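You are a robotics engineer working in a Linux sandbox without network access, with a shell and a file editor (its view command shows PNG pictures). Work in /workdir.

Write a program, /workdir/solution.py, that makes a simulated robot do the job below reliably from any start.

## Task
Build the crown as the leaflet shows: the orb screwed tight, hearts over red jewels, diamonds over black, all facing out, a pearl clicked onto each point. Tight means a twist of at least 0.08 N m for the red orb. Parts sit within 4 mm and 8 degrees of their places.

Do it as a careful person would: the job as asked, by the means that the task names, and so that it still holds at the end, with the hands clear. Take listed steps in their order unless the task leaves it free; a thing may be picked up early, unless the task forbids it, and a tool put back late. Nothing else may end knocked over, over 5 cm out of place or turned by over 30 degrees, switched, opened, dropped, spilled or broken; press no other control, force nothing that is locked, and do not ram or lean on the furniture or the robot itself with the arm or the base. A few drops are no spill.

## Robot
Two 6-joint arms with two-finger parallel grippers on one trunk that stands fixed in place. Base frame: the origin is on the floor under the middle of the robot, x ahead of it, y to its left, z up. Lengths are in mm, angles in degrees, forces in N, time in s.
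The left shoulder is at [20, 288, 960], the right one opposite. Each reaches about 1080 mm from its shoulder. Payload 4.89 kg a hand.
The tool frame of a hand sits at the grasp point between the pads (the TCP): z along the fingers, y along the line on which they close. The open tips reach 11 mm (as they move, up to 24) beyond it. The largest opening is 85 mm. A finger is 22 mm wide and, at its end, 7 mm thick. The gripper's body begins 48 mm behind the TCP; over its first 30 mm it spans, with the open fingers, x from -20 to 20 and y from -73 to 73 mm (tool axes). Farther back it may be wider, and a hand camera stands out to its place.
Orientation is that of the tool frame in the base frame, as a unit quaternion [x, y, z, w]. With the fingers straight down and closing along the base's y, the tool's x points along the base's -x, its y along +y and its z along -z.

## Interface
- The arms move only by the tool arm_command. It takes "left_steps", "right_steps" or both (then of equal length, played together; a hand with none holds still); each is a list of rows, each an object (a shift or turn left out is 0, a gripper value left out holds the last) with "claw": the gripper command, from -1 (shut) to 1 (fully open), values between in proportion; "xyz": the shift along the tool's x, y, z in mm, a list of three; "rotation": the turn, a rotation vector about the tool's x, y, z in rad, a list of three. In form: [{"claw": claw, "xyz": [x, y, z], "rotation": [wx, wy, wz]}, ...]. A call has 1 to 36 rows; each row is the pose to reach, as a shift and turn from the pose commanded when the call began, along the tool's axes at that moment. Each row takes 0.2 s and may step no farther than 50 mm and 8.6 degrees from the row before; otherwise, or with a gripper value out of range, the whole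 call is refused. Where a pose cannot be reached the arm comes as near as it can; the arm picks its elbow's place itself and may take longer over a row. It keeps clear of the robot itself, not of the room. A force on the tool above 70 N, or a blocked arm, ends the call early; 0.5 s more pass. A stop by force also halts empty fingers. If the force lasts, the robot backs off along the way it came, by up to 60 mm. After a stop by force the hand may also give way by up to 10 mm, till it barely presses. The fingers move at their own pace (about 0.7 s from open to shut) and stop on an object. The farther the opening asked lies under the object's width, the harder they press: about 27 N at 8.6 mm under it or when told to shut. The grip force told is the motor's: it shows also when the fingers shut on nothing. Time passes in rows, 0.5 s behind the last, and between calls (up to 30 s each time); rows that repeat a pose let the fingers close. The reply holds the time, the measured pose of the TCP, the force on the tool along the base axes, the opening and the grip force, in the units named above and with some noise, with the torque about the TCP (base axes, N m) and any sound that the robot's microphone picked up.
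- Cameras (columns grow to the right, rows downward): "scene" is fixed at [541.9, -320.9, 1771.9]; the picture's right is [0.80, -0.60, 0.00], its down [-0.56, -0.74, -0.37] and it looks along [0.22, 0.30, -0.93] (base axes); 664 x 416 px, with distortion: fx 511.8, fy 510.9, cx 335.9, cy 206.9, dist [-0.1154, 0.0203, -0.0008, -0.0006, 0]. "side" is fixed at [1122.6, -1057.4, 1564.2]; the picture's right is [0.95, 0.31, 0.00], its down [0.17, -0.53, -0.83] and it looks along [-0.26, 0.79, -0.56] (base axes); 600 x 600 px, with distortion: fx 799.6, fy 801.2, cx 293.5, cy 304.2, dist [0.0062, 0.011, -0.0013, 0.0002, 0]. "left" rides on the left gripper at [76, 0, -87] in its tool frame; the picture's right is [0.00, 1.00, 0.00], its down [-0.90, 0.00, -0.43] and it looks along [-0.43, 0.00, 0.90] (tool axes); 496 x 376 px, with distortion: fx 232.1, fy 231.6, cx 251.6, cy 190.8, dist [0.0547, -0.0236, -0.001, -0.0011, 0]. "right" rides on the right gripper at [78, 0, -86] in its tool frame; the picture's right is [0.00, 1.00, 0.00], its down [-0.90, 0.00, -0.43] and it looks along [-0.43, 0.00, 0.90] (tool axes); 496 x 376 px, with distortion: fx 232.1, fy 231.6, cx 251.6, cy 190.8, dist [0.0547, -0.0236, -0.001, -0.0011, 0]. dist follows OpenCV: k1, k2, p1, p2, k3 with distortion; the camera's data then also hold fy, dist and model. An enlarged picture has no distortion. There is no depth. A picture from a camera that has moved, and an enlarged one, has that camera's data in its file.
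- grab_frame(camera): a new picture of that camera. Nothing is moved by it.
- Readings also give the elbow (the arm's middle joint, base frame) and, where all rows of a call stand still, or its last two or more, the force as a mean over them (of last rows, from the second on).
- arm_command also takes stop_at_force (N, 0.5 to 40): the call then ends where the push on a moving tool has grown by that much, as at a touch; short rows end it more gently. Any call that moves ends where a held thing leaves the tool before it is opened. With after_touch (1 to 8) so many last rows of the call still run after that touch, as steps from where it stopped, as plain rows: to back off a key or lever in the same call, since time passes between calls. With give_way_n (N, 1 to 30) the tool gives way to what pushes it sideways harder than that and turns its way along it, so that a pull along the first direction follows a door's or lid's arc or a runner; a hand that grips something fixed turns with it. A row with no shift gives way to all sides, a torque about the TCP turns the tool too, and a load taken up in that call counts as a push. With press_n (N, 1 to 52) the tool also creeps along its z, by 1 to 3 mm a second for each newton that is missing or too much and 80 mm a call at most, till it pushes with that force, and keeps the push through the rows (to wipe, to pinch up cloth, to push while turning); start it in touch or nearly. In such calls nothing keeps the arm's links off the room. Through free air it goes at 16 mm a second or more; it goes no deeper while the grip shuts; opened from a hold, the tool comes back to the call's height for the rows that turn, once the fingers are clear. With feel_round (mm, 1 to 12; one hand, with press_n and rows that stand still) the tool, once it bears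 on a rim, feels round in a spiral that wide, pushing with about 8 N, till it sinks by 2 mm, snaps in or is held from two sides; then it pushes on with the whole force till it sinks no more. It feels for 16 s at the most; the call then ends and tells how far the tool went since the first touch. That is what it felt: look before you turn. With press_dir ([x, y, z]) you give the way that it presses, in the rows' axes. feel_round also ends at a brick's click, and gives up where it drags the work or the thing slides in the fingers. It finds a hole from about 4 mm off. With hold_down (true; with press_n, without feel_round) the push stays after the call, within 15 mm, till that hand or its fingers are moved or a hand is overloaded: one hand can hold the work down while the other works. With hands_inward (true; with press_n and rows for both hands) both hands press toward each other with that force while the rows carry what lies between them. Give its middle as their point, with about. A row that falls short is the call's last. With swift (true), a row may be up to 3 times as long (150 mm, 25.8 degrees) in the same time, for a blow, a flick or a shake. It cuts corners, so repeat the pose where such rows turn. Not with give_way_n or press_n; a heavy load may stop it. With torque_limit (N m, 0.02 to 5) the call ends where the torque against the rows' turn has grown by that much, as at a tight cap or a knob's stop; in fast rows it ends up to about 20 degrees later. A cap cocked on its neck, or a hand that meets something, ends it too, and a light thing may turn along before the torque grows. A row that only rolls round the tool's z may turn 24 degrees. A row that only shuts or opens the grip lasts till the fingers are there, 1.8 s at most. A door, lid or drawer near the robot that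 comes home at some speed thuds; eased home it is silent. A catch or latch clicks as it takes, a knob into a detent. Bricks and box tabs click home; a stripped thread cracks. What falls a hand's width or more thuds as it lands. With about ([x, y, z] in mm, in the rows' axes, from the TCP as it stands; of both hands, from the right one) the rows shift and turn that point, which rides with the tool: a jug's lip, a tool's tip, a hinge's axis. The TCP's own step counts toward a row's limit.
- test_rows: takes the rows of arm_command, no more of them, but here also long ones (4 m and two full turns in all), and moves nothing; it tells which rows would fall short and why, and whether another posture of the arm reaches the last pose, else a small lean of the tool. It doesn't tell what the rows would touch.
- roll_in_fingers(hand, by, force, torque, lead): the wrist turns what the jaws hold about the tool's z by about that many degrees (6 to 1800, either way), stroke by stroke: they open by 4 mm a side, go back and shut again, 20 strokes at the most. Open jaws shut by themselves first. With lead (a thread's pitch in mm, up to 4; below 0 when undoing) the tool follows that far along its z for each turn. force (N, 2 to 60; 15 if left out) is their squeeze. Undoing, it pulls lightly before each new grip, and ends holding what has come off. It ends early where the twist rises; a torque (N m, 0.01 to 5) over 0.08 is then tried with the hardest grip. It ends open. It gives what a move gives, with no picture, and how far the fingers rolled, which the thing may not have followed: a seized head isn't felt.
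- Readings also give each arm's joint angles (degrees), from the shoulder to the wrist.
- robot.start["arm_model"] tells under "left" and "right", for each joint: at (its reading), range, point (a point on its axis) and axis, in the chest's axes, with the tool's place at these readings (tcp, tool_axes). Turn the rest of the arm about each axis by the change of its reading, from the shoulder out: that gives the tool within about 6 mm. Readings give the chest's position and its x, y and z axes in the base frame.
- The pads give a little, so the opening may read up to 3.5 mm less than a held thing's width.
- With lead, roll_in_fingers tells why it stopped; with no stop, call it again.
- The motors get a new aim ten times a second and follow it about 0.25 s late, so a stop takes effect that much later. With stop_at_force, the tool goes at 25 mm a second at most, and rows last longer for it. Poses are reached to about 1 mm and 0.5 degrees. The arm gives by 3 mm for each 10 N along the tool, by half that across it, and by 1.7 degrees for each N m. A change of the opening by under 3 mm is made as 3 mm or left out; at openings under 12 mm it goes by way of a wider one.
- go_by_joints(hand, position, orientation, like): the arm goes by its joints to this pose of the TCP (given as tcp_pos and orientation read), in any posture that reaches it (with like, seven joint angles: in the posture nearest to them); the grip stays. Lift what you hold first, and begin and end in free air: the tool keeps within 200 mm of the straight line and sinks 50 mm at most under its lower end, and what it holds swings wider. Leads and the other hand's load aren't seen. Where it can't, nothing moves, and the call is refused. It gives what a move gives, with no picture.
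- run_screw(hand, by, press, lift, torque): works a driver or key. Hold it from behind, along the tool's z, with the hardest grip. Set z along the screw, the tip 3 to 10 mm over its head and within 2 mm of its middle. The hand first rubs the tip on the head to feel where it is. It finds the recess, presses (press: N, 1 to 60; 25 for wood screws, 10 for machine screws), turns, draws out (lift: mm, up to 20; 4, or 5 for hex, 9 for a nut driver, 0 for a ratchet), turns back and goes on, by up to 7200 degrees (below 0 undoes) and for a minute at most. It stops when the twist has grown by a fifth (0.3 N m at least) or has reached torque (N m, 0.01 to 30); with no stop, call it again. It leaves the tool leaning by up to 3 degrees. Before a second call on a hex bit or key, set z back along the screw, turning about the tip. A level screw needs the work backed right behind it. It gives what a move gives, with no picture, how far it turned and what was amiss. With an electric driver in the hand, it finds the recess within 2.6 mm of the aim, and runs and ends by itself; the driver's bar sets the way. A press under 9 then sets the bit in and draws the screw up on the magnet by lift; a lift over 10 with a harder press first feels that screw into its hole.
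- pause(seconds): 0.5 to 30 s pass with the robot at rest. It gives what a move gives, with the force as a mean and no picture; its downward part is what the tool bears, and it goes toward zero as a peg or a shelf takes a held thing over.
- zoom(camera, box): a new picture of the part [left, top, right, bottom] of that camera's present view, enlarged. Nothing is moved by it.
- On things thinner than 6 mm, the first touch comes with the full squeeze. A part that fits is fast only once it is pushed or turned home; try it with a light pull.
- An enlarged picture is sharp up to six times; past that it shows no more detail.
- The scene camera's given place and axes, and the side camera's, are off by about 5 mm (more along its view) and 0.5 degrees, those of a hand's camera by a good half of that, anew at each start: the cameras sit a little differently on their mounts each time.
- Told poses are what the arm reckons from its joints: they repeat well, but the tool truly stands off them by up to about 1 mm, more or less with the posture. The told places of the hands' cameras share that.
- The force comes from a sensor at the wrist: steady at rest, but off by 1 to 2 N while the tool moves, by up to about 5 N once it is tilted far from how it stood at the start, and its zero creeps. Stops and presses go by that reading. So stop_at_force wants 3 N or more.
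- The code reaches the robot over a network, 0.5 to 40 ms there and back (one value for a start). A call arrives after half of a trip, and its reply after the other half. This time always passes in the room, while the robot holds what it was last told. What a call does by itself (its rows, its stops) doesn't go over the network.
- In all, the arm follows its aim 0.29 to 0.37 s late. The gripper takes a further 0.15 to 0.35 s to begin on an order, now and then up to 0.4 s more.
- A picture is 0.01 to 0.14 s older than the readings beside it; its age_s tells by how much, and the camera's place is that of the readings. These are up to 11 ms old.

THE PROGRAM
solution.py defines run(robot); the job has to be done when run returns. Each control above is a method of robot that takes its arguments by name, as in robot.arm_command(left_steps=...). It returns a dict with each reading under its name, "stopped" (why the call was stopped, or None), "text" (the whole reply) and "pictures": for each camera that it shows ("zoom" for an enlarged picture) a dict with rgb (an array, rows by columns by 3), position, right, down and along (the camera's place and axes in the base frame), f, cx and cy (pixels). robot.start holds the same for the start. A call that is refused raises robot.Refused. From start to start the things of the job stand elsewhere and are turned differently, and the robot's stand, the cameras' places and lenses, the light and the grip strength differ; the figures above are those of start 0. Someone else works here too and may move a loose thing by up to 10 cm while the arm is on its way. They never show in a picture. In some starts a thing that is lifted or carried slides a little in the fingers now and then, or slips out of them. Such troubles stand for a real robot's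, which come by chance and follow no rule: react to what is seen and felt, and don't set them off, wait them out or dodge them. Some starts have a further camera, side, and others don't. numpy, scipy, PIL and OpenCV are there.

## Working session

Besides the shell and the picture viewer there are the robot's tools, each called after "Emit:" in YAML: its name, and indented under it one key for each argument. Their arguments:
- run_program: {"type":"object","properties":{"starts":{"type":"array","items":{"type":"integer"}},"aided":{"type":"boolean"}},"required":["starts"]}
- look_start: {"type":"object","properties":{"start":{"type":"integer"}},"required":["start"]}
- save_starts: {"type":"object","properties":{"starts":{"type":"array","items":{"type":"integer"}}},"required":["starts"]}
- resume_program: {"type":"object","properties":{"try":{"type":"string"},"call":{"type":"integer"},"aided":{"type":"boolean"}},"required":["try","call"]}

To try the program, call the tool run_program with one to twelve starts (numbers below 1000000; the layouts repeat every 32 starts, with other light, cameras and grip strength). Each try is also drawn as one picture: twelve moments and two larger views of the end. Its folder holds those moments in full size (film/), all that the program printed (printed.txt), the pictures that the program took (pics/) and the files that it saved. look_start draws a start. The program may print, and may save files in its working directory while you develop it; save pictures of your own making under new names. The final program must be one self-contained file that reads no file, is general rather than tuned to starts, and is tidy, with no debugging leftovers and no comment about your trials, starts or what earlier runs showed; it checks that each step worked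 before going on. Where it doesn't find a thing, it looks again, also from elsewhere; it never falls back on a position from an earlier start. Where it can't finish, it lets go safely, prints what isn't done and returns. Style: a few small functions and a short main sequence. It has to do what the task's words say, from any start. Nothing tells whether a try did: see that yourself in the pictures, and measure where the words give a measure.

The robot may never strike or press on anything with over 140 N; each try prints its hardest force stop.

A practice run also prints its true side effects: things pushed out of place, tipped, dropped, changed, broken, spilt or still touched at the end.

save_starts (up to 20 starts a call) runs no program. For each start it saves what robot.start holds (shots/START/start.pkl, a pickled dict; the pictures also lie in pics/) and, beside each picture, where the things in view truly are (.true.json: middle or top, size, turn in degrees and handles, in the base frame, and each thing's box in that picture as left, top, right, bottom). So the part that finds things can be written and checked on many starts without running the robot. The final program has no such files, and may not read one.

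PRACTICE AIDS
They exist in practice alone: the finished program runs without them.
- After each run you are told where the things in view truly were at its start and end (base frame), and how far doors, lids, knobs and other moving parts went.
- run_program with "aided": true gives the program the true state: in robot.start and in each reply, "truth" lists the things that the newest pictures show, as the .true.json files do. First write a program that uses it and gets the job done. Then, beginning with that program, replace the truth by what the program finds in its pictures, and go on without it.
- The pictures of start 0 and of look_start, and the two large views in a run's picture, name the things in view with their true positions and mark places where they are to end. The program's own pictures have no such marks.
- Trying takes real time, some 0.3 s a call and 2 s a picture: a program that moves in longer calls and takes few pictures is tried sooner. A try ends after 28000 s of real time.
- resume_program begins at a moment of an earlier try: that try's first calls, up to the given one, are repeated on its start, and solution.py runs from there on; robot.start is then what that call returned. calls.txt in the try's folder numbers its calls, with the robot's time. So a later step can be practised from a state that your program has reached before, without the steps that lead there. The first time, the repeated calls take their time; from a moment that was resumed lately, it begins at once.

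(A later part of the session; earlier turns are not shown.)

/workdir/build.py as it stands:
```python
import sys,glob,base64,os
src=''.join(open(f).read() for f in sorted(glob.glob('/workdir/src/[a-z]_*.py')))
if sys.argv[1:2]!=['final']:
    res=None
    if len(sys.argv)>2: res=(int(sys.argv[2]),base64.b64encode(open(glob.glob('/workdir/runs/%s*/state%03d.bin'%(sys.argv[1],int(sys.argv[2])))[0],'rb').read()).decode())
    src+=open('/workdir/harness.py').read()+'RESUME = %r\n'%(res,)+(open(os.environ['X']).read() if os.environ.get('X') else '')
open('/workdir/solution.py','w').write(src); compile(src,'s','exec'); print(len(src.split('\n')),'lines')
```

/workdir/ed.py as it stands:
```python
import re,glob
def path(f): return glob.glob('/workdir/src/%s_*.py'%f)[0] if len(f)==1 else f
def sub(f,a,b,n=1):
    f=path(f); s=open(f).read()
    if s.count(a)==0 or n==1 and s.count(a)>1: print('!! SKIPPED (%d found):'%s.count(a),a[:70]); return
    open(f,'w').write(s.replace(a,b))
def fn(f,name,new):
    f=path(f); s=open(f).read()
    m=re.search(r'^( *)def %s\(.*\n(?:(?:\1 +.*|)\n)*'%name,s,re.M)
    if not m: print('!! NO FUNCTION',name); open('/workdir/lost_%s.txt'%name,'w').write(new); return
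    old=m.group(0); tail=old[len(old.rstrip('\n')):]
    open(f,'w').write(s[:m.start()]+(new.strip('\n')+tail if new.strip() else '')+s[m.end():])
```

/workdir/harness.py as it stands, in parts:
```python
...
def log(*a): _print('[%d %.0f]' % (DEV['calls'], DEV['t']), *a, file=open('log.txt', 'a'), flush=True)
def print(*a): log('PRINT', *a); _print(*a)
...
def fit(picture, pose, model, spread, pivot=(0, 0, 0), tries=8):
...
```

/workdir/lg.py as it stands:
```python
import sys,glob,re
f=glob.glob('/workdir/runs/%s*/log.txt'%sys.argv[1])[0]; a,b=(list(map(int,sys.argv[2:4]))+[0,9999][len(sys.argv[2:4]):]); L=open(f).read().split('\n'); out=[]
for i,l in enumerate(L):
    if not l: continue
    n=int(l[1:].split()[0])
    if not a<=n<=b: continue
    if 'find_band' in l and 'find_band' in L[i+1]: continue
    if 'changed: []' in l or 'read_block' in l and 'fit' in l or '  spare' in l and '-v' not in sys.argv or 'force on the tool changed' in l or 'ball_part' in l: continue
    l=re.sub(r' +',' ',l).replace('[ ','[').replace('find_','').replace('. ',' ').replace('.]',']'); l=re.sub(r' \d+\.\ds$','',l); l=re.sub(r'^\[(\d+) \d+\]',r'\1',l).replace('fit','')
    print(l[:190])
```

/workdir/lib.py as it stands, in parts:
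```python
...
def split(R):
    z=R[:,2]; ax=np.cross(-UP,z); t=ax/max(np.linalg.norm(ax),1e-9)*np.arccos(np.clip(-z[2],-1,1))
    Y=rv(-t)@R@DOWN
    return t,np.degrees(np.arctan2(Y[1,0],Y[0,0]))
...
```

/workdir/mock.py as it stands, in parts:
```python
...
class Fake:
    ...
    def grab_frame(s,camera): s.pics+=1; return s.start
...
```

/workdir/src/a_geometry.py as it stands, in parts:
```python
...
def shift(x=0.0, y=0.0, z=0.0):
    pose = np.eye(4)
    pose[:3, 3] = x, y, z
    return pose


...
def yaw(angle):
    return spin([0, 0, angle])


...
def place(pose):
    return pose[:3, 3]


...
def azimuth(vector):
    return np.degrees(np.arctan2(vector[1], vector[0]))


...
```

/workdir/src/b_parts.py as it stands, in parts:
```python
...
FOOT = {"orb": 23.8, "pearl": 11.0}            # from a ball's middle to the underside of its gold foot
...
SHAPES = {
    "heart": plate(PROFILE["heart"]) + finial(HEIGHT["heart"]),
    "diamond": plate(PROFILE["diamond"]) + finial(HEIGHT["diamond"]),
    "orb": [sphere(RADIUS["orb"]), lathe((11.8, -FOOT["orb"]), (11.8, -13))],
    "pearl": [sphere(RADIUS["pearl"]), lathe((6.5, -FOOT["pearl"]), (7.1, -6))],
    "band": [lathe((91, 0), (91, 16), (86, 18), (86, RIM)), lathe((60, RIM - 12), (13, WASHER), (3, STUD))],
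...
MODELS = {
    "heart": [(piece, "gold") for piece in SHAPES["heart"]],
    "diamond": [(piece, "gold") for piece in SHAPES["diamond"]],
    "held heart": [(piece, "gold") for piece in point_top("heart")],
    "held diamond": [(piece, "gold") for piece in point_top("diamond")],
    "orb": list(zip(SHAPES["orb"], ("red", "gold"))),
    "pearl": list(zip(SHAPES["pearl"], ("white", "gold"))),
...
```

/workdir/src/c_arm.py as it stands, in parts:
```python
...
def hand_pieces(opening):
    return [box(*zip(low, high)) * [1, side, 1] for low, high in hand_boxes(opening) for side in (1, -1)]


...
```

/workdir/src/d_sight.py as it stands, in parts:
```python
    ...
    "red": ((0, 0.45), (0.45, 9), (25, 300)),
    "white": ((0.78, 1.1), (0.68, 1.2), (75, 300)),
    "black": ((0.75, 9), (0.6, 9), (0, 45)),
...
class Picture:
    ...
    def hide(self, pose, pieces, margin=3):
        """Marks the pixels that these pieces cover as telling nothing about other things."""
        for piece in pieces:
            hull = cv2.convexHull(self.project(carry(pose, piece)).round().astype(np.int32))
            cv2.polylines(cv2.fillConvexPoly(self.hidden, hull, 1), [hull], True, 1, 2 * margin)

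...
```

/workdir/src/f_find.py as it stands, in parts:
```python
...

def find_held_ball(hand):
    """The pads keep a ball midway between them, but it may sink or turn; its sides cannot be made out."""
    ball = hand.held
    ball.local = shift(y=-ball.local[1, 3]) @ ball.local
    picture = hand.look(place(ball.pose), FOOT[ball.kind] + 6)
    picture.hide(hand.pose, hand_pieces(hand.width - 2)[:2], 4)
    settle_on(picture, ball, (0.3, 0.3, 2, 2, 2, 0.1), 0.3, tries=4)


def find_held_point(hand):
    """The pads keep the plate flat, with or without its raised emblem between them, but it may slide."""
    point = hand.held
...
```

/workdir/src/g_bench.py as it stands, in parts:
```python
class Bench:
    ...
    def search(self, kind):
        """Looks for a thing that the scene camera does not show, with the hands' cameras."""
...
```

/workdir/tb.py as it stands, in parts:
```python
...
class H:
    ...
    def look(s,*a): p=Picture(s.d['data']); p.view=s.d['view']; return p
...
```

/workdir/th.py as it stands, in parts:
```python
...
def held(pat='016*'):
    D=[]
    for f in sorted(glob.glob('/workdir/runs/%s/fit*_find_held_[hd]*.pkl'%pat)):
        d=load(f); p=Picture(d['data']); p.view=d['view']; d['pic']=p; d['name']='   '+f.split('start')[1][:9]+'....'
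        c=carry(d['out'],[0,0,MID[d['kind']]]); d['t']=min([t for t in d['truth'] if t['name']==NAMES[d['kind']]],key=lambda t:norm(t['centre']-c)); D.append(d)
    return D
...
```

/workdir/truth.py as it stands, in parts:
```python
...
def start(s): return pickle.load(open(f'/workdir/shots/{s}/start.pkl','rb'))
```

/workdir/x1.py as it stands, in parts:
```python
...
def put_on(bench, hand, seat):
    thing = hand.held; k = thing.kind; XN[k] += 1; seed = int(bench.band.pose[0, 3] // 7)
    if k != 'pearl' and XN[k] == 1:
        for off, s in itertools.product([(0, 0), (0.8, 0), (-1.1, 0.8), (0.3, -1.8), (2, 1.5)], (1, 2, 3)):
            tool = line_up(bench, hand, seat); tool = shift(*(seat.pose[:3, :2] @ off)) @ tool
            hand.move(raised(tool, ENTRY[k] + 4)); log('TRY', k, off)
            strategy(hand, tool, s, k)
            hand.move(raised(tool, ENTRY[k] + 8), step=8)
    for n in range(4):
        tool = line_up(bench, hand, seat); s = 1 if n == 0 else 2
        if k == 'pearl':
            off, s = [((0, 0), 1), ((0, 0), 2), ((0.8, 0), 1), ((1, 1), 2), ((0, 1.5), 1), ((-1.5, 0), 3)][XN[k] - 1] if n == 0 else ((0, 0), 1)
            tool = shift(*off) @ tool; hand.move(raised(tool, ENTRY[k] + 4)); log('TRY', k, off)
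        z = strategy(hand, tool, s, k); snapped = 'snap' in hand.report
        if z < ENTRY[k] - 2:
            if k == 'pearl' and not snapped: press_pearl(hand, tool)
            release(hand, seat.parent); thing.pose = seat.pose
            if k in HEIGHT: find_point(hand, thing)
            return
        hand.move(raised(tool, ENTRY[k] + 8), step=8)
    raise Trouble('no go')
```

View /workdir/v/a.png

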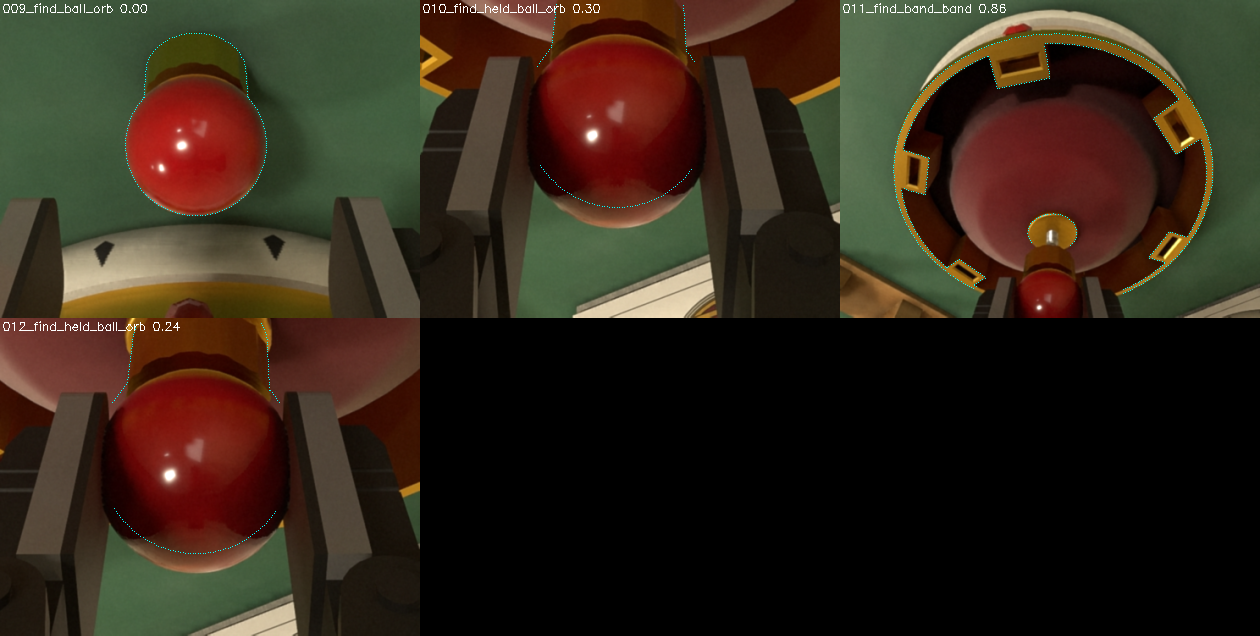

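```bash
cd /workdir; export OMP_NUM_THREADS=1; cat > /tmp/e.py <<'EOF'
from ed import *
sub('d','''    "white": (''','''    "glossy red": ((0, 0.8), (0.45, 9), (25, 300)),
    "white": (''')
sub('b','''zip(SHAPES["orb"], ("red", "gold"))''','''zip(SHAPES["orb"], ("glossy red", "gold"))''')
fn('f','find_held_ball','''
def find_held_ball(hand):
    """The pads keep a ball midway between them, but it may slide along them and turn about them."""
    ball, model = hand.held, MODELS[hand.held.kind]
    ball.local = shift(y=-ball.local[1, 3]) @ ball.local
    picture = hand.look(place(ball.pose), FOOT[ball.kind] + 16)
    picture.hide(hand.pose, hand_pieces(hand.width - 2)[:2], 4)
    square = yaw(azimuth(ball.local[1, :3]) - 90)
    pose, share = fit(picture, ball.pose @ square, model[:1], (2, 0.2, 2, 0.1, 0.1, 0.1), tries=4)
    pose, share = fit(picture, pose, model, (0.1, 0.1, 0.1, 1, 10, 0.1), tries=6)
''')
EOF
python3 /tmp/e.py; sed -i "s/if k != 'pearl' and XN\[k\] == 1:/if k in HEIGHT and XN[k] == 1:/" x1.py; ls runs/016*/fit*held* | head -40; cat th.py | head -40
```

```text
runs/016_start41/fit027_find_held_orb.pkl
runs/016_start41/fit030_find_held_orb.pkl
runs/016_start41/fit038_find_held_heart.pkl
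runs/016_start41/fit047_find_held_heart.pkl
runs/016_start41/fit050_find_held_heart.pkl
runs/016_start41/fit059_find_held_heart.pkl
runs/016_start41/fit062_find_held_heart.pkl
runs/016_start41/fit067_find_held_diamond.pkl
runs/016_start41/fit072_find_held_diamond.pkl
runs/016_start41/fit075_find_held_diamond.pkl
runs/016_start41/fit078_find_held_diamond.pkl
runs/016_start41/fit081_find_held_diamond.pkl
runs/016_start41/fit084_find_held_diamond.pkl
runs/016_start43/fit027_find_held_orb.pkl
runs/016_start43/fit035_find_held_heart.pkl
runs/016_start43/fit038_find_held_heart.pkl
runs/016_start43/fit043_find_held_heart.pkl
runs/016_start43/fit048_find_held_heart.pkl
runs/016_start43/fit051_find_held_heart.pkl
runs/016_start43/fit054_find_held_heart.pkl
runs/016_start43/fit057_find_held_heart.pkl
runs/016_start43/fit062_find_held_diamond.pkl
runs/016_start43/fit067_find_held_diamond.pkl
runs/016_start43/fit070_find_held_diamond.pkl
runs/016_start43/fit075_find_held_diamond.pkl
runs/016_start43/fit078_find_held_diamond.pkl
runs/016_start43/fit081_find_held_diamond.pkl
runs/016_start43/fit084_find_held_diamond.pkl
runs/016_start43/fit087_find_held_diamond.pkl
runs/016_start43/fit090_find_held_diamond.pkl
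runs/016_start43/fit093_find_held_diamond.pkl
runs/016_start43/fit096_find_held_diamond.pkl
runs/016_start43/fit099_find_held_diamond.pkl
runs/016_start43/fit102_find_held_diamond.pkl
runs/016_start43/fit105_find_held_diamond.pkl
runs/016_start43/fit108_find_held_diamond.pkl
runs/016_start43/fit111_find_held_diamond.pkl
runs/016_start43/fit114_find_held_diamond.pkl
runs/016_start43/fit117_find_held_diamond.pkl
runs/016_start43/fit120_find_held_diamond.pkl
from vf import *
MID={'heart':32.25,'diamond':21.25}; NAMES={'heart':'tall heart point','diamond':'short diamond point'}
def held(pat='016*'):
    D=[]
    for f in sorted(glob.glob('/workdir/runs/%s/fit*_find_held_[hd]*.pkl'%pat)):
        d=load(f); p=Picture(d['data']); p.view=d['view']; d['pic']=p; d['name']='   '+f.split('start')[1][:9]+'....'
        c=carry(d['out'],[0,0,MID[d['kind']]]); d['t']=min([t for t in d['truth'] if t['name']==NAMES[d['kind']]],key=lambda t:norm(t['centre']-c)); D.append(d)
    return D
def err(d,pose):
    t=d['t']; e=(carry(pose,[0,0,MID[d['kind']]])-t['centre'])@pose[:3,:3]; return np.r_[e,wrap(azimuth(pose[:3,0])-t['yaw']+90),lean(pose)-t['tilt']]
if __name__=='__main__':
    D=held(); print(len(D)); D=[d for d in D if 'start43' not in d['name']][:45]
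    for sp in ((0.7,3,3,5,.7,.7),(1.5,3,3,5,2,2),(2,3,3,5,4,4)):
        E=np.array([err(d,fit(d['pic'],d['pose'],MODELS[d['kind']],sp,(0,0,25),4)[0]) for d in D]); ok=abs(E).max(1)<6
        print(sp,ok.sum(),'mean',E[ok].mean(0),'rms',np.sqrt((E[ok]**2).mean(0)),'max',abs(E[ok]).max(0))
    rng=np.random.default_rng(0)
    for d in D[::2]:
        good,gs=fit(d['pic'],d['out'],MODELS[d['kind']],(1.5,3,3,5,2,2),(0,0,25),4)
        g=good@shift(0,rng.normal()*4,25+rng.uniform(0,18))@spin([rng.uniform(-30,30),0,0])@shift(z=-25)
        t0=time.time(); out,s=fit(d['pic'],g,MODELS[d['kind']],(1,5,10,18,1.5,1.5),(0,0,25),40)
        x=inv(good)@out; print(d['name'],d['kind'],'%.2f %.2f'%(gs,s),place(x),rotvec(x),err(d,out),'%.1f'%(time.time()-t0))
```

```bash
cd /workdir; X=x1.py python3 build.py
```

```text
1330 lines
```

Emit:
run_program:
  starts: [33,67,37,43]
  aided: true

```text
start 33: the program ran to its end; ended at 1146 s after 570 calls; force stops 0; side effects: none; picture: runs/018_start33/film.png
truly, at the start (base frame, mm): crown band middle [796.0, -54.0, 776.0], turned 123.0 degrees; tall heart point middle [748.0, 140.0, 799.0], turned -90.0 degrees; short diamond point middle [755.0, -276.0, 788.0], turned -86.0 degrees; tall heart point middle [888.0, 140.0, 799.0], turned -90.0 degrees; short diamond point middle [818.0, 140.0, 788.0], turned -90.0 degrees; tall heart point middle [895.0, -266.0, 799.0], turned -86.0 degrees; short diamond point middle [825.0, -271.0, 788.0], turned -86.0 degrees; pearl middle [929.0, 269.0, 750.0], turned -126.0 degrees; pearl middle [727.0, -349.0, 750.0], turned -100.0 degrees; pearl middle [951.0, 78.0, 750.0], turned -118.0 degrees; pearl middle [808.0, -480.0, 750.0], turned -83.0 degrees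; pearl middle [698.0, 240.0, 750.0], turned 62.0 degrees; pearl middle [863.0, -369.0, 750.0], turned 79.0 degrees; red orb middle [752.0, 219.0, 754.0], turned -178.0 degrees; slotted block middle [818.0, 140.0, 753.0], turned -90.0 degrees; slotted block middle [825.0, -271.0, 753.0], turned -86.0 degrees
truly, at the end (base frame, mm): crown band middle [792.0, -57.0, 776.0], turned 123.0 degrees; tall heart point middle [723.0, -23.0, 818.0], turned -117.0 degrees; short diamond point middle [728.0, -99.0, 807.0], turned -57.0 degrees; tall heart point middle [796.0, -134.0, 818.0], turned 3.0 degrees; short diamond point middle [787.0, 19.0, 807.0], turned -177.0 degrees; tall heart point middle [856.0, -15.0, 818.0], turned 123.0 degrees; short diamond point middle [860.0, -91.0, 807.0], turned 63.0 degrees; pearl middle [856.0, -15.0, 874.0], turned -152.0 degrees; pearl middle [796.0, -134.0, 874.0], turned -22.0 degrees; pearl middle [860.0, -91.0, 852.0], turned -128.0 degrees; pearl middle [728.0, -99.0, 852.0], turned -50.0 degrees; pearl middle [723.0, -23.0, 874.0], turned 36.0 degrees; pearl middle [787.0, 19.0, 852.0], turned 109.0 degrees; red orb middle [792.0, -57.0, 823.0], turned 132.0 degrees
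Not done: []

start 67: the program ran to its end; ended at 1142 s after 573 calls; force stops 0; side effects: none; picture: runs/018_start67/film.png
truly, at the start (base frame, mm): crown band middle [734.0, 4.0, 776.0], turned 162.0 degrees; tall heart point middle [729.0, 201.0, 799.0], turned -86.0 degrees; short diamond point middle [708.0, -166.0, 788.0], turned -97.0 degrees; tall heart point middle [869.0, 210.0, 799.0], turned -86.0 degrees; short diamond point middle [799.0, 206.0, 788.0], turned -86.0 degrees; tall heart point middle [847.0, -184.0, 799.0], turned -97.0 degrees; short diamond point middle [777.0, -175.0, 788.0], turned -97.0 degrees; pearl middle [848.0, 336.0, 750.0], turned 122.0 degrees; pearl middle [812.0, -364.0, 750.0], turned 85.0 degrees; pearl middle [650.0, 233.0, 750.0], turned -12.0 degrees; pearl middle [899.0, 44.0, 750.0], turned -33.0 degrees; pearl middle [751.0, 384.0, 750.0], turned 17.0 degrees; pearl middle [665.0, -331.0, 750.0], turned 151.0 degrees; red orb middle [951.0, -294.0, 754.0], turned 20.0 degrees; slotted block middle [799.0, 206.0, 753.0], turned -86.0 degrees; slotted block middle [777.0, -175.0, 753.0], turned -97.0 degrees
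truly, at the end (base frame, mm): crown band middle [732.0, 4.0, 776.0], turned 154.0 degrees; tall heart point middle [656.0, -1.0, 818.0], turned -86.0 degrees; short diamond point middle [699.0, -65.0, 807.0], turned -26.0 degrees; tall heart point middle [775.0, -60.0, 818.0], turned 34.0 degrees; short diamond point middle [690.0, 68.0, 807.0], turned -146.0 degrees; tall heart point middle [766.0, 73.0, 818.0], turned 154.0 degrees; short diamond point middle [809.0, 9.0, 807.0], turned 94.0 degrees; pearl middle [766.0, 73.0, 874.0], turned 106.0 degrees; pearl middle [775.0, -60.0, 874.0], turned 105.0 degrees; pearl middle [690.0, 68.0, 852.0], turned -30.0 degrees; pearl middle [809.0, 9.0, 852.0], turned -31.0 degrees; pearl middle [699.0, -65.0, 852.0], turned -18.0 degrees; pearl middle [656.0, -1.0, 874.0], turned 177.0 degrees; red orb middle [732.0, 4.0, 823.0], turned -179.0 degrees
Not done: []

start 37: the program ran to its end; ended at 532 s after 200 calls; force stops 0; side effects: none; picture: runs/018_start37/film.png
truly, at the start (base frame, mm): crown band middle [769.0, -62.0, 776.0], turned -33.0 degrees; tall heart point middle [599.0, 19.0, 799.0], turned -33.0 degrees; short diamond point middle [881.0, -228.0, 788.0], turned -44.0 degrees; tall heart point middle [675.0, 136.0, 799.0], turned -33.0 degrees; short diamond point middle [637.0, 77.0, 788.0], turned -33.0 degrees; tall heart point middle [979.0, -128.0, 799.0], turned -44.0 degrees; short diamond point middle [930.0, -178.0, 788.0], turned -44.0 degrees; pearl middle [372.0, 47.0, 750.0], turned 140.0 degrees; pearl middle [547.0, -215.0, 750.0], turned 135.0 degrees; pearl middle [546.0, 127.0, 750.0], turned 69.0 degrees; pearl middle [803.0, -238.0, 750.0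], turned -26.0 degrees; pearl middle [468.0, -22.0, 750.0], turned 170.0 degrees; pearl middle [1068.0, -321.0, 750.0], turned 30.0 degrees; red orb middle [558.0, -94.0, 754.0], turned 175.0 degrees; slotted block middle [637.0, 77.0, 753.0], turned -33.0 degrees
truly, at the end (base frame, mm): crown band middle [794.0, -78.0, 776.0], turned -37.0 degrees; tall heart point middle [852.0, -88.0, 786.0], turned -2.0 degrees; short diamond point middle [881.0, -228.0, 788.0], turned -45.0 degrees; tall heart point middle [764.0, -8.0, 818.0], turned -157.0 degrees; short diamond point middle [636.0, 78.0, 788.0], turned -33.0 degrees; tall heart point middle [870.0, -87.0, 818.0], turned 83.0 degrees; short diamond point middle [930.0, -178.0, 788.0], turned -45.0 degrees; pearl middle [372.0, 47.0, 750.0], turned 140.0 degrees; pearl middle [547.0, -215.0, 750.0], turned 135.0 degrees; pearl middle [546.0, 127.0, 750.0], turned 69.0 degrees; pearl middle [803.0, -238.0, 750.0], turned -26.0 degrees; pearl middle [468.0, -22.0, 750.0], turned 170.0 degrees; pearl middle [1068.0, -321.0, 750.0], turned 30.0 degrees; red orb middle [794.0, -78.0, 823.0], turned -149.0 degrees
Trouble: the left hand was stopped: stopped in row 11 (left hand): the held thing left the tool; the commanded pose is now the measured one
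Trouble: the heart is not in the fingers
Trouble: the left hand was stopped: stopped in row 8 (left hand): the arm was blocked (forearm on something outside); the commanded pose is now the measured one
Trouble: the left hand was stopped: stopped in row 8 (left hand): the arm was blocked; the commanded pose is now the measured one
Trouble: the left hand was stopped: stopped in row 8 (left hand): the arm was blocked (forearm on something outside); the commanded pose is now the measured one
Trouble: the left hand was stopped: stopped in row 8 (left hand): the arm was blocked; the commanded pose is now the measured one
Not done: ['heart', 'diamond', 'diamond', 'diamond', 'pearl', 'pearl', 'pearl', 'pearl', 'pearl', 'pearl']

start 43: the program ran to its end; ended at 1136 s after 571 calls; force stops 0; side effects: none; picture: runs/018_start43/film.png
truly, at the start (base frame, mm): crown band middle [778.0, -95.0, 776.0], turned 41.0 degrees; tall heart point middle [582.0, -9.0, 799.0], turned -32.0 degrees; short diamond point middle [752.0, -371.0, 788.0], turned -55.0 degrees; tall heart point middle [656.0, 110.0, 799.0], turned -32.0 degrees; short diamond point middle [619.0, 51.0, 788.0], turned -32.0 degrees; tall heart point middle [867.0, -292.0, 799.0], turned -55.0 degrees; short diamond point middle [809.0, -332.0, 788.0], turned -55.0 degrees; pearl middle [610.0, -179.0, 750.0], turned -41.0 degrees; pearl middle [971.0, -446.0, 750.0], turned -153.0 degrees; pearl middle [622.0, 212.0, 750.0], turned -101.0 degrees; pearl middle [1052.0, -355.0, 750.0], turned -123.0 degrees; pearl middle [676.0, -177.0, 750.0], turned 67.0 degrees; pearl middle [979.0, -93.0, 750.0], turned 95.0 degrees; red orb middle [527.0, -100.0, 754.0], turned 178.0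 degrees; slotted block middle [619.0, 51.0, 753.0], turned -32.0 degrees; slotted block middle [809.0, -332.0, 753.0], turned -55.0 degrees
truly, at the end (base frame, mm): crown band middle [777.0, -92.0, 776.0], turned 35.0 degrees; tall heart point middle [700.0, -99.0, 818.0], turned -85.0 degrees; short diamond point middle [745.0, -162.0, 807.0], turned -25.0 degrees; tall heart point middle [809.0, -22.0, 818.0], turned 155.0 degrees; short diamond point middle [853.0, -85.0, 807.0], turned 95.0 degrees; tall heart point middle [821.0, -154.0, 818.0], turned 35.0 degrees; short diamond point middle [733.0, -29.0, 807.0], turned -145.0 degrees; pearl middle [733.0, -29.0, 852.0], turned -34.0 degrees; pearl middle [745.0, -162.0, 852.0], turned -110.0 degrees; pearl middle [700.0, -99.0, 874.0], turned -136.0 degrees; pearl middle [809.0, -22.0, 874.0], turned -97.0 degrees; pearl middle [821.0, -154.0, 874.0], turned 71.0 degrees; pearl middle [853.0, -85.0, 852.0], turned 59.0 degrees; red orb middle [777.0, -92.0, 823.0], turned -133.0 degrees
Not done: []
```

View /workdir/runs/018_start33/film.png

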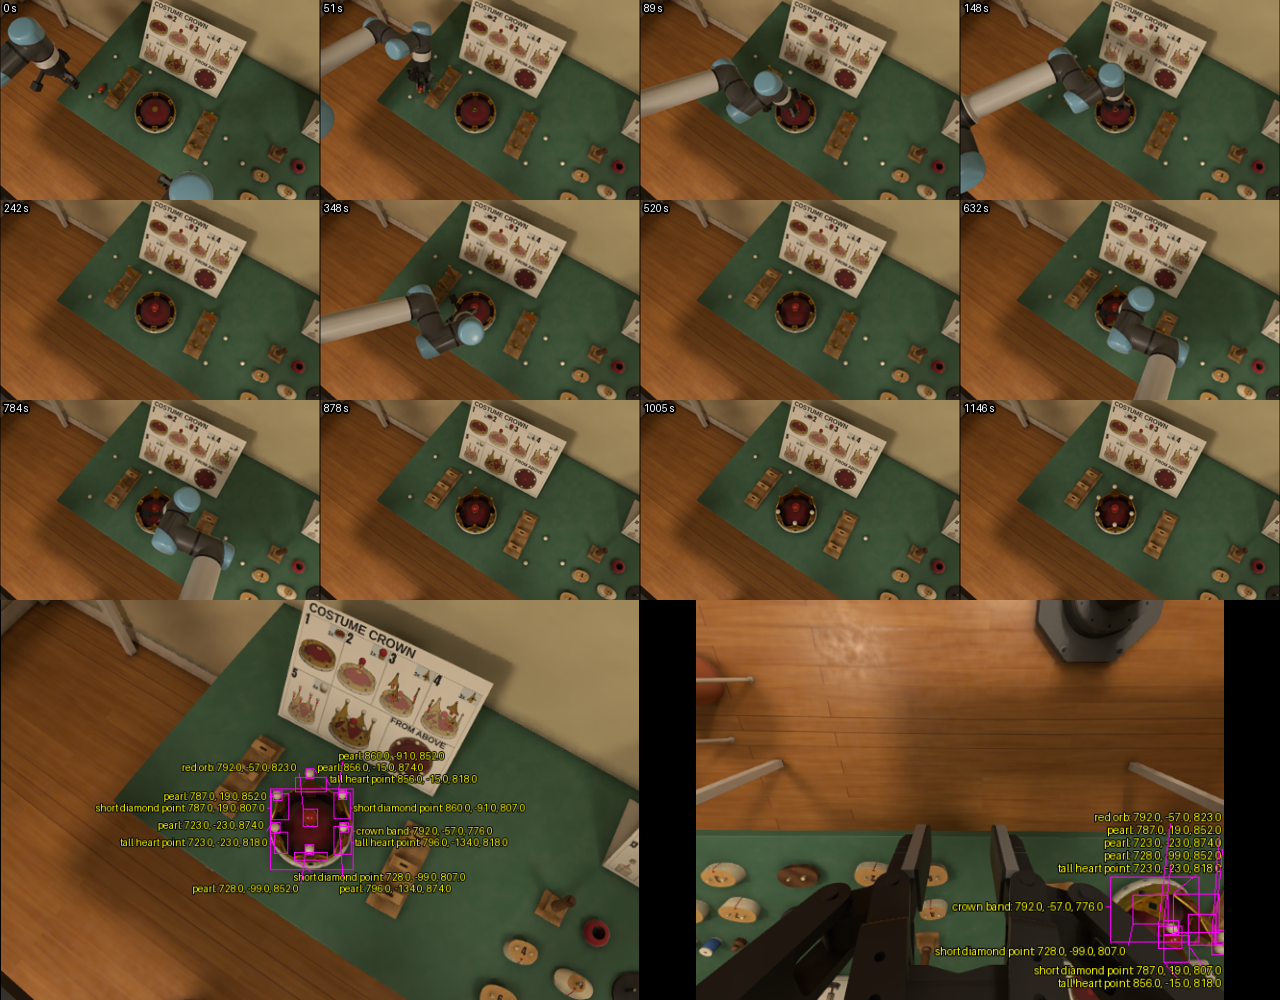

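```bash
cd /workdir; cat > res.py <<'EOF'
import sys,glob,re,collections
R=collections.defaultdict(list)
for f in sorted(glob.glob('/workdir/runs/%s*/log.txt'%sys.argv[1])):
    off=None;snap=''
    for l in open(f):
        if 'TRY' in l: off=l.split('TRY')[1].strip(); snap=''
        if 'snap' in l: snap='snap'
        if 'RESULT' in l:
            m=re.search(r'RESULT (\w+) (S\d) off \[(.*?)\] F \[(.*?)\] (\d+)s',l); z=float(m[3].split()[2]); F=float(m[4].split()[2])
            R[(off or m[1],m[2])].append('%.0f/%.0fN/%ss%s'%(z,F,m[5],snap)); off=None; snap=''
for k in sorted(R,key=lambda k:(k[0].split()[0],k[1])): print(k,' '.join(R[k]))
EOF
python3 res.py 018; grep -h "RESULT pearl S2" runs/018*/log.txt | cut -c1-500 | head -3;  grep -h "RESULT heart S2" runs/018*/log.txt | cut -c1-500 | head -3
```

```text
('diamond (0, 0)', 'S1') -1/3N/4s -2/1N/4s -1/2N/4s
('diamond (0.8, 0)', 'S1') -0/2N/4s -1/5N/4s -1/3N/4s
('diamond (-1.1, 0.8)', 'S1') -1/5N/4s -1/4N/4s -1/6N/4s
('diamond (0.3, -1.8)', 'S1') -1/8N/5s 18/0N/2s -1/6N/4s
('diamond (2, 1.5)', 'S1') -1/4N/4s 18/0N/2s -0/5N/4s
('diamond', 'S1') -0/2N/4s -2/1N/4s -2/1N/4s -0/4N/4s -2/0N/4s -1/4N/4s -1/9N/4s -1/4N/4s -1/2N/4s
('diamond (0, 0)', 'S2') -6/4N/6s -6/3N/5s -6/4N/5s
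('diamond (0.8, 0)', 'S2') -6/4N/6s -6/3N/5s -6/4N/5s
('diamond (-1.1, 0.8)', 'S2') -7/3N/6s -6/4N/5s 10/2N/4s
('diamond (0.3, -1.8)', 'S2') -6/4N/6s -6/3N/5s -6/5N/6s
('diamond (2, 1.5)', 'S2') -6/3N/6s -6/3N/5s -6/4N/6s
('diamond (0, 0)', 'S3') 0/8N/4s -1/4N/4s -1/2N/4s
('diamond (0.8, 0)', 'S3') -1/2N/4s -2/1N/5s -1/6N/8s
('diamond (-1.1, 0.8)', 'S3') -1/4N/8s -1/2N/4s -1/2N/8s
('diamond (0.3, -1.8)', 'S3') 0/0N/8s -1/4N/8s -2/6N/4s
('diamond (2, 1.5)', 'S3') -1/4N/8s -0/2N/8s -1/4N/8s
('heart (0, 0)', 'S1') -1/3N/4s -1/0N/4s -0/6N/4s
('heart (0.8, 0)', 'S1') -1/4N/4s -1/4N/4s -1/4N/4s
('heart (-1.1, 0.8)', 'S1') -1/6N/4s -1/7N/4s -1/4N/4s
('heart (0.3, -1.8)', 'S1') -2/4N/4s 18/1N/2s -0/8N/4s
('heart (2, 1.5)', 'S1') -2/4N/4s -2/0N/4s -1/5N/4s
('heart', 'S1') -1/4N/4s -1/4N/4s -1/1N/4s -1/2N/4s -1/2N/4s -1/2N/4s -1/4N/4s -1/3N/4s -1/7N/4s -1/3N/4s -2/2N/4s
('heart (0, 0)', 'S2') -8/10N/20s -6/8N/20s -6/5N/5s
('heart (0.8, 0)', 'S2') -6/4N/5s -7/8N/20s -6/6N/6s
('heart (-1.1, 0.8)', 'S2') -7/6N/6s -6/2N/6s -8/10N/20s
('heart (0.3, -1.8)', 'S2') -7/4N/6s -6/3N/6s -8/10N/20s
('heart (2, 1.5)', 'S2') -7/4N/5s -6/3N/6s -6/4N/5s
('heart (0, 0)', 'S3') 0/1N/3s -2/2N/4s -0/6N/4s
('heart (0.8, 0)', 'S3') 0/2N/3s -2/0N/4s -1/3N/4s
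('heart (-1.1, 0.8)', 'S3') -2/3N/8s -1/2N/12s -1/5N/8s
('heart (0.3, -1.8)', 'S3') 17/1N/2s -1/1N/8s 17/2N/2s
('heart (2, 1.5)', 'S3') 16/1N/2s -1/0N/8s -1/4N/8s
('orb', 'S1') 5/11N/3s 4/1N/3s 4/10N/3s 4/1N/3s
('pearl (0, 0)', 'S1') -1/3N/2s -2/4N/2s -2/3N/2s
('pearl (0.8, 0)', 'S1') -0/3N/2s -2/3N/3s -1/2N/2s
('pearl (0, 1.5)', 'S1') -1/4N/2s -1/4N/2s -1/2N/2s
('pearl (0, 0)', 'S2') -4/11N/4ssnap -2/6N/4ssnap -7/2N/6ssnap
('pearl (1, 1)', 'S2') -4/4N/5ssnap -0/6N/4ssnap -7/4N/5ssnap
('pearl (-1.5, 0)', 'S3') -1/5N/2s 1/3N/2s 0/1N/2s
[471 952] RESULT pearl S2 off [ 0.5 -0.5 -4.1] F [-1.2 -0.4 11.2] 4s ["right joints allow a turn about the tool's z of: [180.0, -170.0]", 'the right tool went since the first touch: [0.2, -0.4, -6.3]', 'heard: snap', 'stopped in row 2 (right hand): it sank and bears again, or is held from two sides; the commanded pose is now the measured one']
[517 1045] RESULT pearl S2 off [ 0.3  0.1 -4.5] F [-0.6 -0.4  4.2] 5s ["right joints allow a turn about the tool's z of: [180.0, -160.0]", 'the right tool went since the first touch: [0.5, 0.7, -2.5]', 'heard: snap', 'stopped in row 2 (right hand): it sank and bears again, or is held from two sides; the commanded pose is now the measured one']
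[471 951] RESULT pearl S2 off [ 1.2 -0.4 -2.4] F [-1.3  2.6  5.8] 4s ["left joints allow a turn about the tool's z of: [160.0, -180.0]", 'the left tool went since the first touch: [1.2, 0.0, -0.6]', 'heard: snap', 'stopped in row 2 (left hand): it sank and bears again, or is held from two sides; the commanded pose is now the measured one']
[110 296] RESULT heart S2 off [-1.4 -0.7 -8.1] F [-5.1 -1.3  9.8] 20s ["left joints allow a turn about the tool's z of: [80.0, -260.0]", 'the left tool went since the first touch: [-0.7, -0.4, -6.5]']
[132 330] RESULT heart S2 off [-0.7 -0.7 -6.2] F [-1.7  1.7  4.3] 5s ["left joints allow a turn about the tool's z of: [80.0, -260.0]", 'the left tool went since the first touch: [-0.5, -0.2, -4.6]', 'stopped in row 2 (left hand): it sank and bears again, or is held from two sides; the commanded pose is now the measured one']
[154 365] RESULT heart S2 off [-1.  -0.9 -7.1] F [-0.9  0.4  5.6] 6s ["left joints allow a turn about the tool's z of: [90.0, -260.0]", 'the left tool went since the first touch: [-0.5, -0.5, -4.8]', 'stopped in row 2 (left hand): it sank and bears again, or is held from two sides; the commanded pose is now the measured one']
```

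```bash
cd /workdir; python3 lg.py 018_start37 | tail -75
```

```text
27 -> (True, 29.2)
27 lay_down 
30 touch True off [0.6 -0.1 1.9] F [1.5 -0.2 1.6] Tz 0.08 w 29.2
32 take 0.42 right orb at [415.5 -3.2 764.2] tilt 15 roll -6 -> [768.9 -62.8 826.6] tilt 15 roll 10
34 009_ball_orb err [-0.5 -0.8 0.4] dyaw 0.0 lean 0.1/0
36 touch False off [0.3 -1 -0.1] F [-0.2 -0.2 1 ] Tz -0.01 w 46.4
38 -> (True, 29.6)
40 011_held_ball_orb q 0.54 d [-0 -0 -0] [-0.4 -0.5 0 ] err [-0.8 -0.7 0.8] dyaw 0.0 lean 0.6/0
41 012_band_band q 0.81 d [0.2 0.7 -0.7] [-0.1 -0 0 ] err [0.2 -0.5 -0.2] dyaw -0.3 lean 0.1/0
43 RESULT orb S1 off [0.4 0.2 4.2] F [0.2 -0.1 1 ] 3s 
45 == survey; left: s h h h d d d p p p p p p
48 changed: [('red orb', [770, -62, 826], -145, 0)]
48 screw_orb 
51 013_band_band q 0.88 d [0.8 0.5 -0.6] [0 -0 0.2] err [0.1 -0.1 -0.1] dyaw -0.1 lean 0.0/0
55 touch False off [0.3 -0.2 2.3] F [-0.4 0.6 3.8] Tz 0.02 w 29.6
62 touch False off [-0 -0.5 2.6] F [0.1 1 3.8] Tz 0.01 w 29.6
69 touch False off [0.4 -0.2 2.8] F [-0.1 0.8 5 ] Tz 0.01 w 29.6
76 ! ['stopped in row 5 (left hand): the torque grew by the amount asked; the commanded pose is now the measured one']
76 touch True off [0.4 -0.6 2.5] F [1.2 0.7 1 ] Tz -0.14 w 28.9
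81 step False off [-0 0.3 5.1] F [-0.9 1.5 9.3] Tz 0.15 w 29.6
82 step False off [0.1 -0 4.9] F [-0.5 0.3 8.3] Tz 0.24 w 29.2
84 == survey; left: h h h d d d p p p p p p
91 015_band_band q 0.74 d [0 -0 -0] [-0 0 -0.1] err [0.2 -1.2 -0.1] dyaw -0.5 lean 0.2/0
91 take 0.30 left heart at [599.5 18.3 767 ] tilt 30 roll -6 -> [845.9 -70.4 785.5] tilt 30 roll 101
96 016_point_heart q 0.71 d [0.2 -1.1 0.2] [0 -0.1 -0.1] err [-0.5 -0.3 0.4] dyaw -0.2 lean 0.1/0
98 touch False off [0.3 0.3 -0.3] F [0.7 -0.7 -0.3] Tz -0.01 w 17.9
100 -> (True, 3.9)
102 ! ['stopped in row 11 (left hand): the held thing left the tool; the commanded pose is now the measured one']
102 PRINT Trouble: the left hand was stopped: stopped in row 11 (left hand): the held thing left the tool; the commanded pose is now the measured one
102 == survey; left: h h h d d d p p p p p p
105 changed: [('crown band', [794, -78, 776], -37, 0), ('heart point', [853, -89, 789], -3, 87), ('red orb', [794, -78, 823], -149, 0)]
108 018_band_band q 0.73 d [0 -0 -0] [-0 -0 -0.1] err [0.6 -0.6 -0 ] dyaw 0.1 lean 0.2/0
112 PRINT Trouble: the heart is not in the fingers
112 == survey; left: h h h d d d p p p p p p
115 take 0.28 left heart at [675.8 135.6 767 ] tilt 30 roll -14 -> [764.8 -8.6 785.2] tilt 30 roll -132
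118 019_point_heart q 0.66 d [0.2 -1.3 0.8] [0 0 0.2] err [0.6 0.2 1 ] dyaw 0.1 lean 0.0/0
120 touch False off [0.2 -0.3 0 ] F [0.6 -0.1 -0.7] Tz 0.0 w 17.9
122 -> (True, 3.9)
125 020_held_point_heart q 0.71 d [-0.1 0.6 -1.5] [-0.2 0 0.1] err [0.3 0.2 -1 ] dyaw 0.2 lean 0.7/1
126 021_band_band q 0.75 d [-0.5 1.2 -0.9] [0 0 0.1] err [0.2 0.6 -0.4] dyaw 0.2 lean 0.0/0
128 RESULT heart S1 off [-0.3 -0.8 -1.1] F [0.4 -0.1 1.9] 4s 
131 022_point_heart q 0.56 d [-0.3 0.5 0.8] [-0 -0.2 -0.1] err [0 -0.1 0.2] dyaw 0.1 lean 0.2/0
131 == survey; left: h h d d d p p p p p p
134 changed: [('heart point', [764, -8, 818], -157, 0)]
134 take -0.19 right heart at [980 -129.6 767 ] tilt 40 roll 124 -> [869.7 -86.4 785.1] tilt 40 roll -102
137 023_point_heart q 0.68 d [-0.3 -2.1 -0.1] [-0.3 0.1 -0.3] err [-0.2 -0.1 0.1] dyaw -0.7 lean 0.3/0
139 touch False off [-0.3 -0.1 0.4] F [-0.7 1.8 0.5] Tz -0.06 w 18.3
141 -> (True, 3.9)
145 024_held_point_heart q 0.60 d [0.2 0.1 0.8] [0.5 -0 0 ] err [-0.1 -0.1 -1 ] dyaw 0.2 lean 0.4/1
146 025_band_band q 0.88 d [-0.1 -1.5 -0.3] [-0 0 0] err [-0.1 -0.9 0.2] dyaw 0.2 lean 0.0/0
148 RESULT heart S1 off [0.5 0.3 -0.8] F [1.5 -1.2 2.1] 4s 
151 026_point_heart q 0.55 d [1.3 -0.5 -1.1] [-0.7 -0.2 -0.8] err [0.6 -1.1 -1.3] dyaw -0.6 lean 0.7/0
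151 == survey; left: h d d d p p p p p p
154 changed: [('heart point', [870, -87, 818], 83, 0)]
162 ! ['stopped in row 8 (left hand): the arm was blocked (forearm on something outside); the commanded pose is now the measured one']
162 PRINT Trouble: the left hand was stopped: stopped in row 8 (left hand): the arm was blocked (forearm on something outside); the commanded pose is now the measured one
162 == survey; left: h d d d p p p p p p
167 027_inspect_block_block q 0.53 d [-2.6 7 -0.2] [0 0.1 0.9] err [1.7 -0.2 0.3] dyaw -0.1 lean 0.1/0
167 read_block 
167 -> [('diamond', -123)]
174 ! ['stopped in row 8 (left hand): the arm was blocked; the commanded pose is now the measured one']
174 PRINT Trouble: the left hand was stopped: stopped in row 8 (left hand): the arm was blocked; the commanded pose is now the measured one
174 == survey; left: h d d d p p p p p p
179 028_inspect_block_block q 0.51 d [-2.8 6.8 -0.2] [0 0.1 1 ] err [1.8 -0.5 0.3] dyaw -0.0 lean 0.1/0
179 read_block 
179 -> [('diamond', -123)]
186 ! ['stopped in row 8 (left hand): the arm was blocked (forearm on something outside); the commanded pose is now the measured one']
186 PRINT Trouble: the left hand was stopped: stopped in row 8 (left hand): the arm was blocked (forearm on something outside); the commanded pose is now the measured one
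186 == survey; left: h d d d p p p p p p
191 029_inspect_block_block q 0.53 d [-2.6 6.9 -0.2] [0 0.1 1 ] err [1.8 -0.3 0.3] dyaw -0.0 lean 0.1/0
191 read_block 
191 -> [('diamond', -123)]
198 ! ['stopped in row 8 (left hand): the arm was blocked; the commanded pose is now the measured one']
198 PRINT Trouble: the left hand was stopped: stopped in row 8 (left hand): the arm was blocked; the commanded pose is now the measured one
199 PRINT Not done: ['heart', 'diamond', 'diamond', 'diamond', 'pearl', 'pearl', 'pearl', 'pearl', 'pearl', 'pearl']
```

View /workdir/runs/018_start37/film.png

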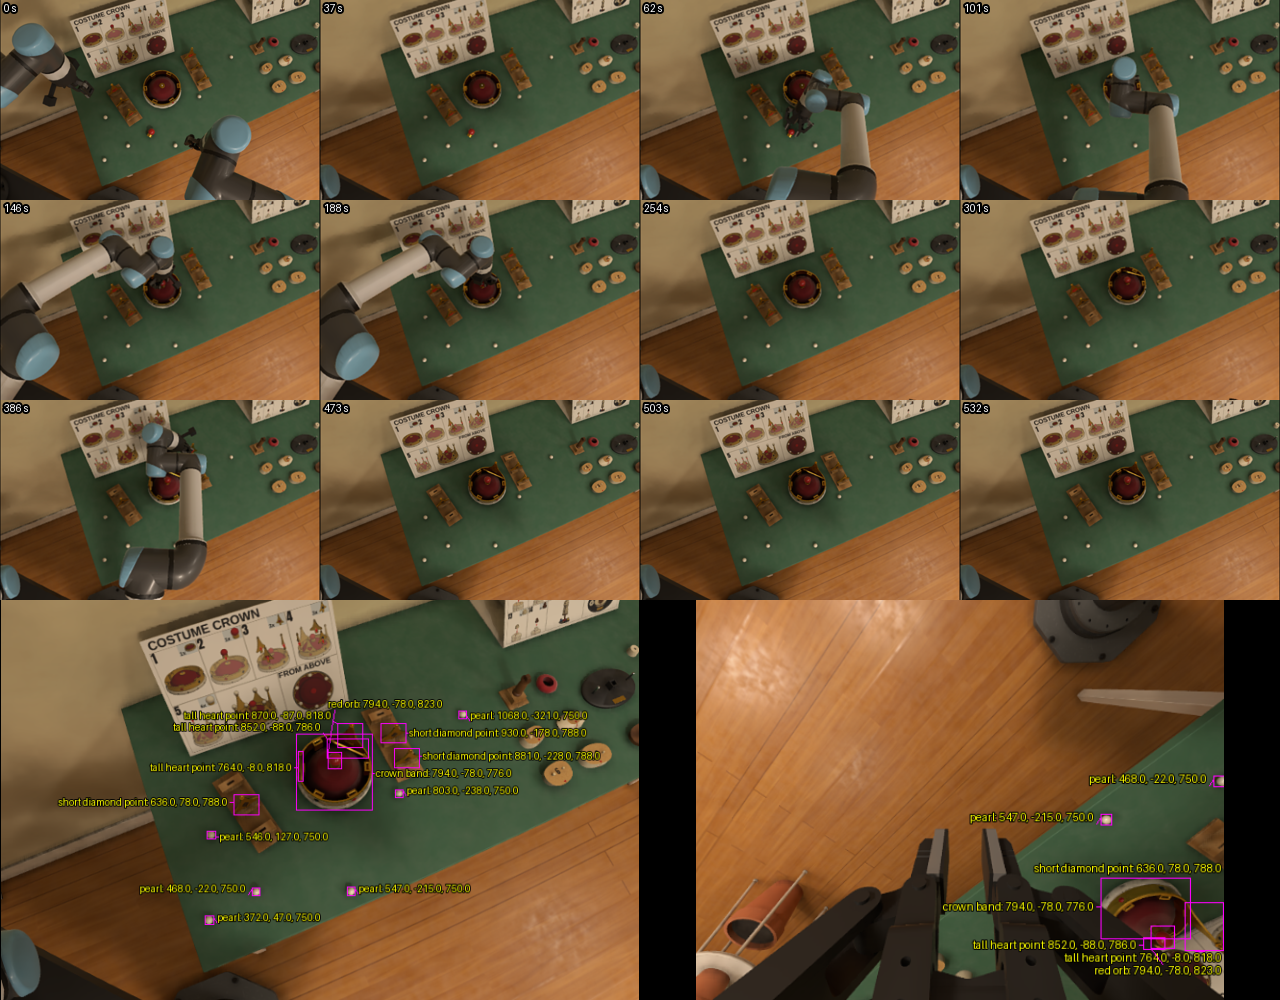

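```bash
cd /workdir; sed -n 98,106p runs/018_start37/calls.txt | cut -c1-400; ls runs/018_start37/film runs/018_start37/*.pkl | tr '\n' ' ' | sed 's#runs/018_start37/##g'; grep -n "^\[10[0-5] " runs/018_start37/log.txt | cut -c1-300; sed -n 155,164p runs/018_start37/calls.txt | cut -c1-300
```

```text
98 267.2 s arm_command
99 268.7 s arm_command
100 270.6 s arm_command
101 275.6 s arm_command
102 278.2 s arm_command
103 283.3 s arm_command
104 285.8 s arm_command
105 285.9 s grab_frame
106 292.9 s arm_command
fit001_calibrate_pads.pkl fit002_calibrate_pads.pkl fit003_find_band_band.pkl fit004_find_band_band.pkl fit005_inspect_block_block.pkl fit006_inspect_block_block.pkl fit007_find_ball_orb.pkl fit008_find_ball_orb.pkl fit009_find_ball_orb.pkl fit010_find_held_ball_part.pkl fit011_find_held_ball_orb.pkl fit012_find_band_band.pkl fit013_find_band_band.pkl fit014_find_band_band.pkl fit015_find_band_band.pkl fit016_find_point_heart.pkl fit017_find_band_band.pkl fit018_find_band_band.pkl fit019_find_point_heart.pkl fit020_find_held_point_heart.pkl fit021_find_band_band.pkl fit022_find_point_heart.pkl fit023_find_point_heart.pkl fit024_find_held_point_heart.pkl fit025_find_band_band.pkl fit026_find_point_heart.pkl fit027_inspect_block_block.pkl fit028_inspect_block_block.pkl fit029_inspect_block_block.pkl scene005.pkl scene048.pkl scene087.pkl scene105.pkl scene115.pkl scene134.pkl scene154.pkl scene164.pkl scene176.pkl scene188.pkl scene200.pkl  film: 00_0s.png 01_37s.png 02_62s.png 03_101s.png 04_146s.png 05_188s.png 06_254s.png 07_301s.png 08_386s.png 09_473s.png 10_503s.png 11_532s.png 53:[100 271]   -> (True, 3.9) 0.6s
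54:[102 278]   ! ['stopped in row 11 (left hand): the held thing left the tool; the commanded pose is now the measured one']
55:[102 278] PRINT Trouble: the left hand was stopped: stopped in row 11 (left hand): the held thing left the tool; the commanded pose is now the measured one
56:[102 278] == survey; left: h h h d d d p p p p p p
57:[105 286]   changed: [('crown band', [794, -78, 776], -37, 0), ('heart point', [853, -89, 789], -3, 87), ('red orb', [794, -78, 823], -149, 0)]
155 425.1 s arm_command
156 426.2 s arm_command
157 426.2 s grab_frame
158 430.6 s arm_command
159 430.6 s grab_frame
160 436.4 s arm_command
161 436.4 s grab_frame
162 440.2 s arm_command
163 444.1 s arm_command
164 444.1 s grab_frame
```

```bash
cd /workdir; cat > solution.py <<'EOF'
def run(robot):
    print(robot.start['left_tcp_pos'], robot.start['left_width'])
    for c in ('scene','left'):
        r = robot.grab_frame(camera=c)
        print(c,[(t['name'],t['centre'],t['yaw'],t['tilt']) for t in r['truth'] if 'band' in t['name'] or 'heart' in t['name']])
EOF
```

```text
(no output)
```

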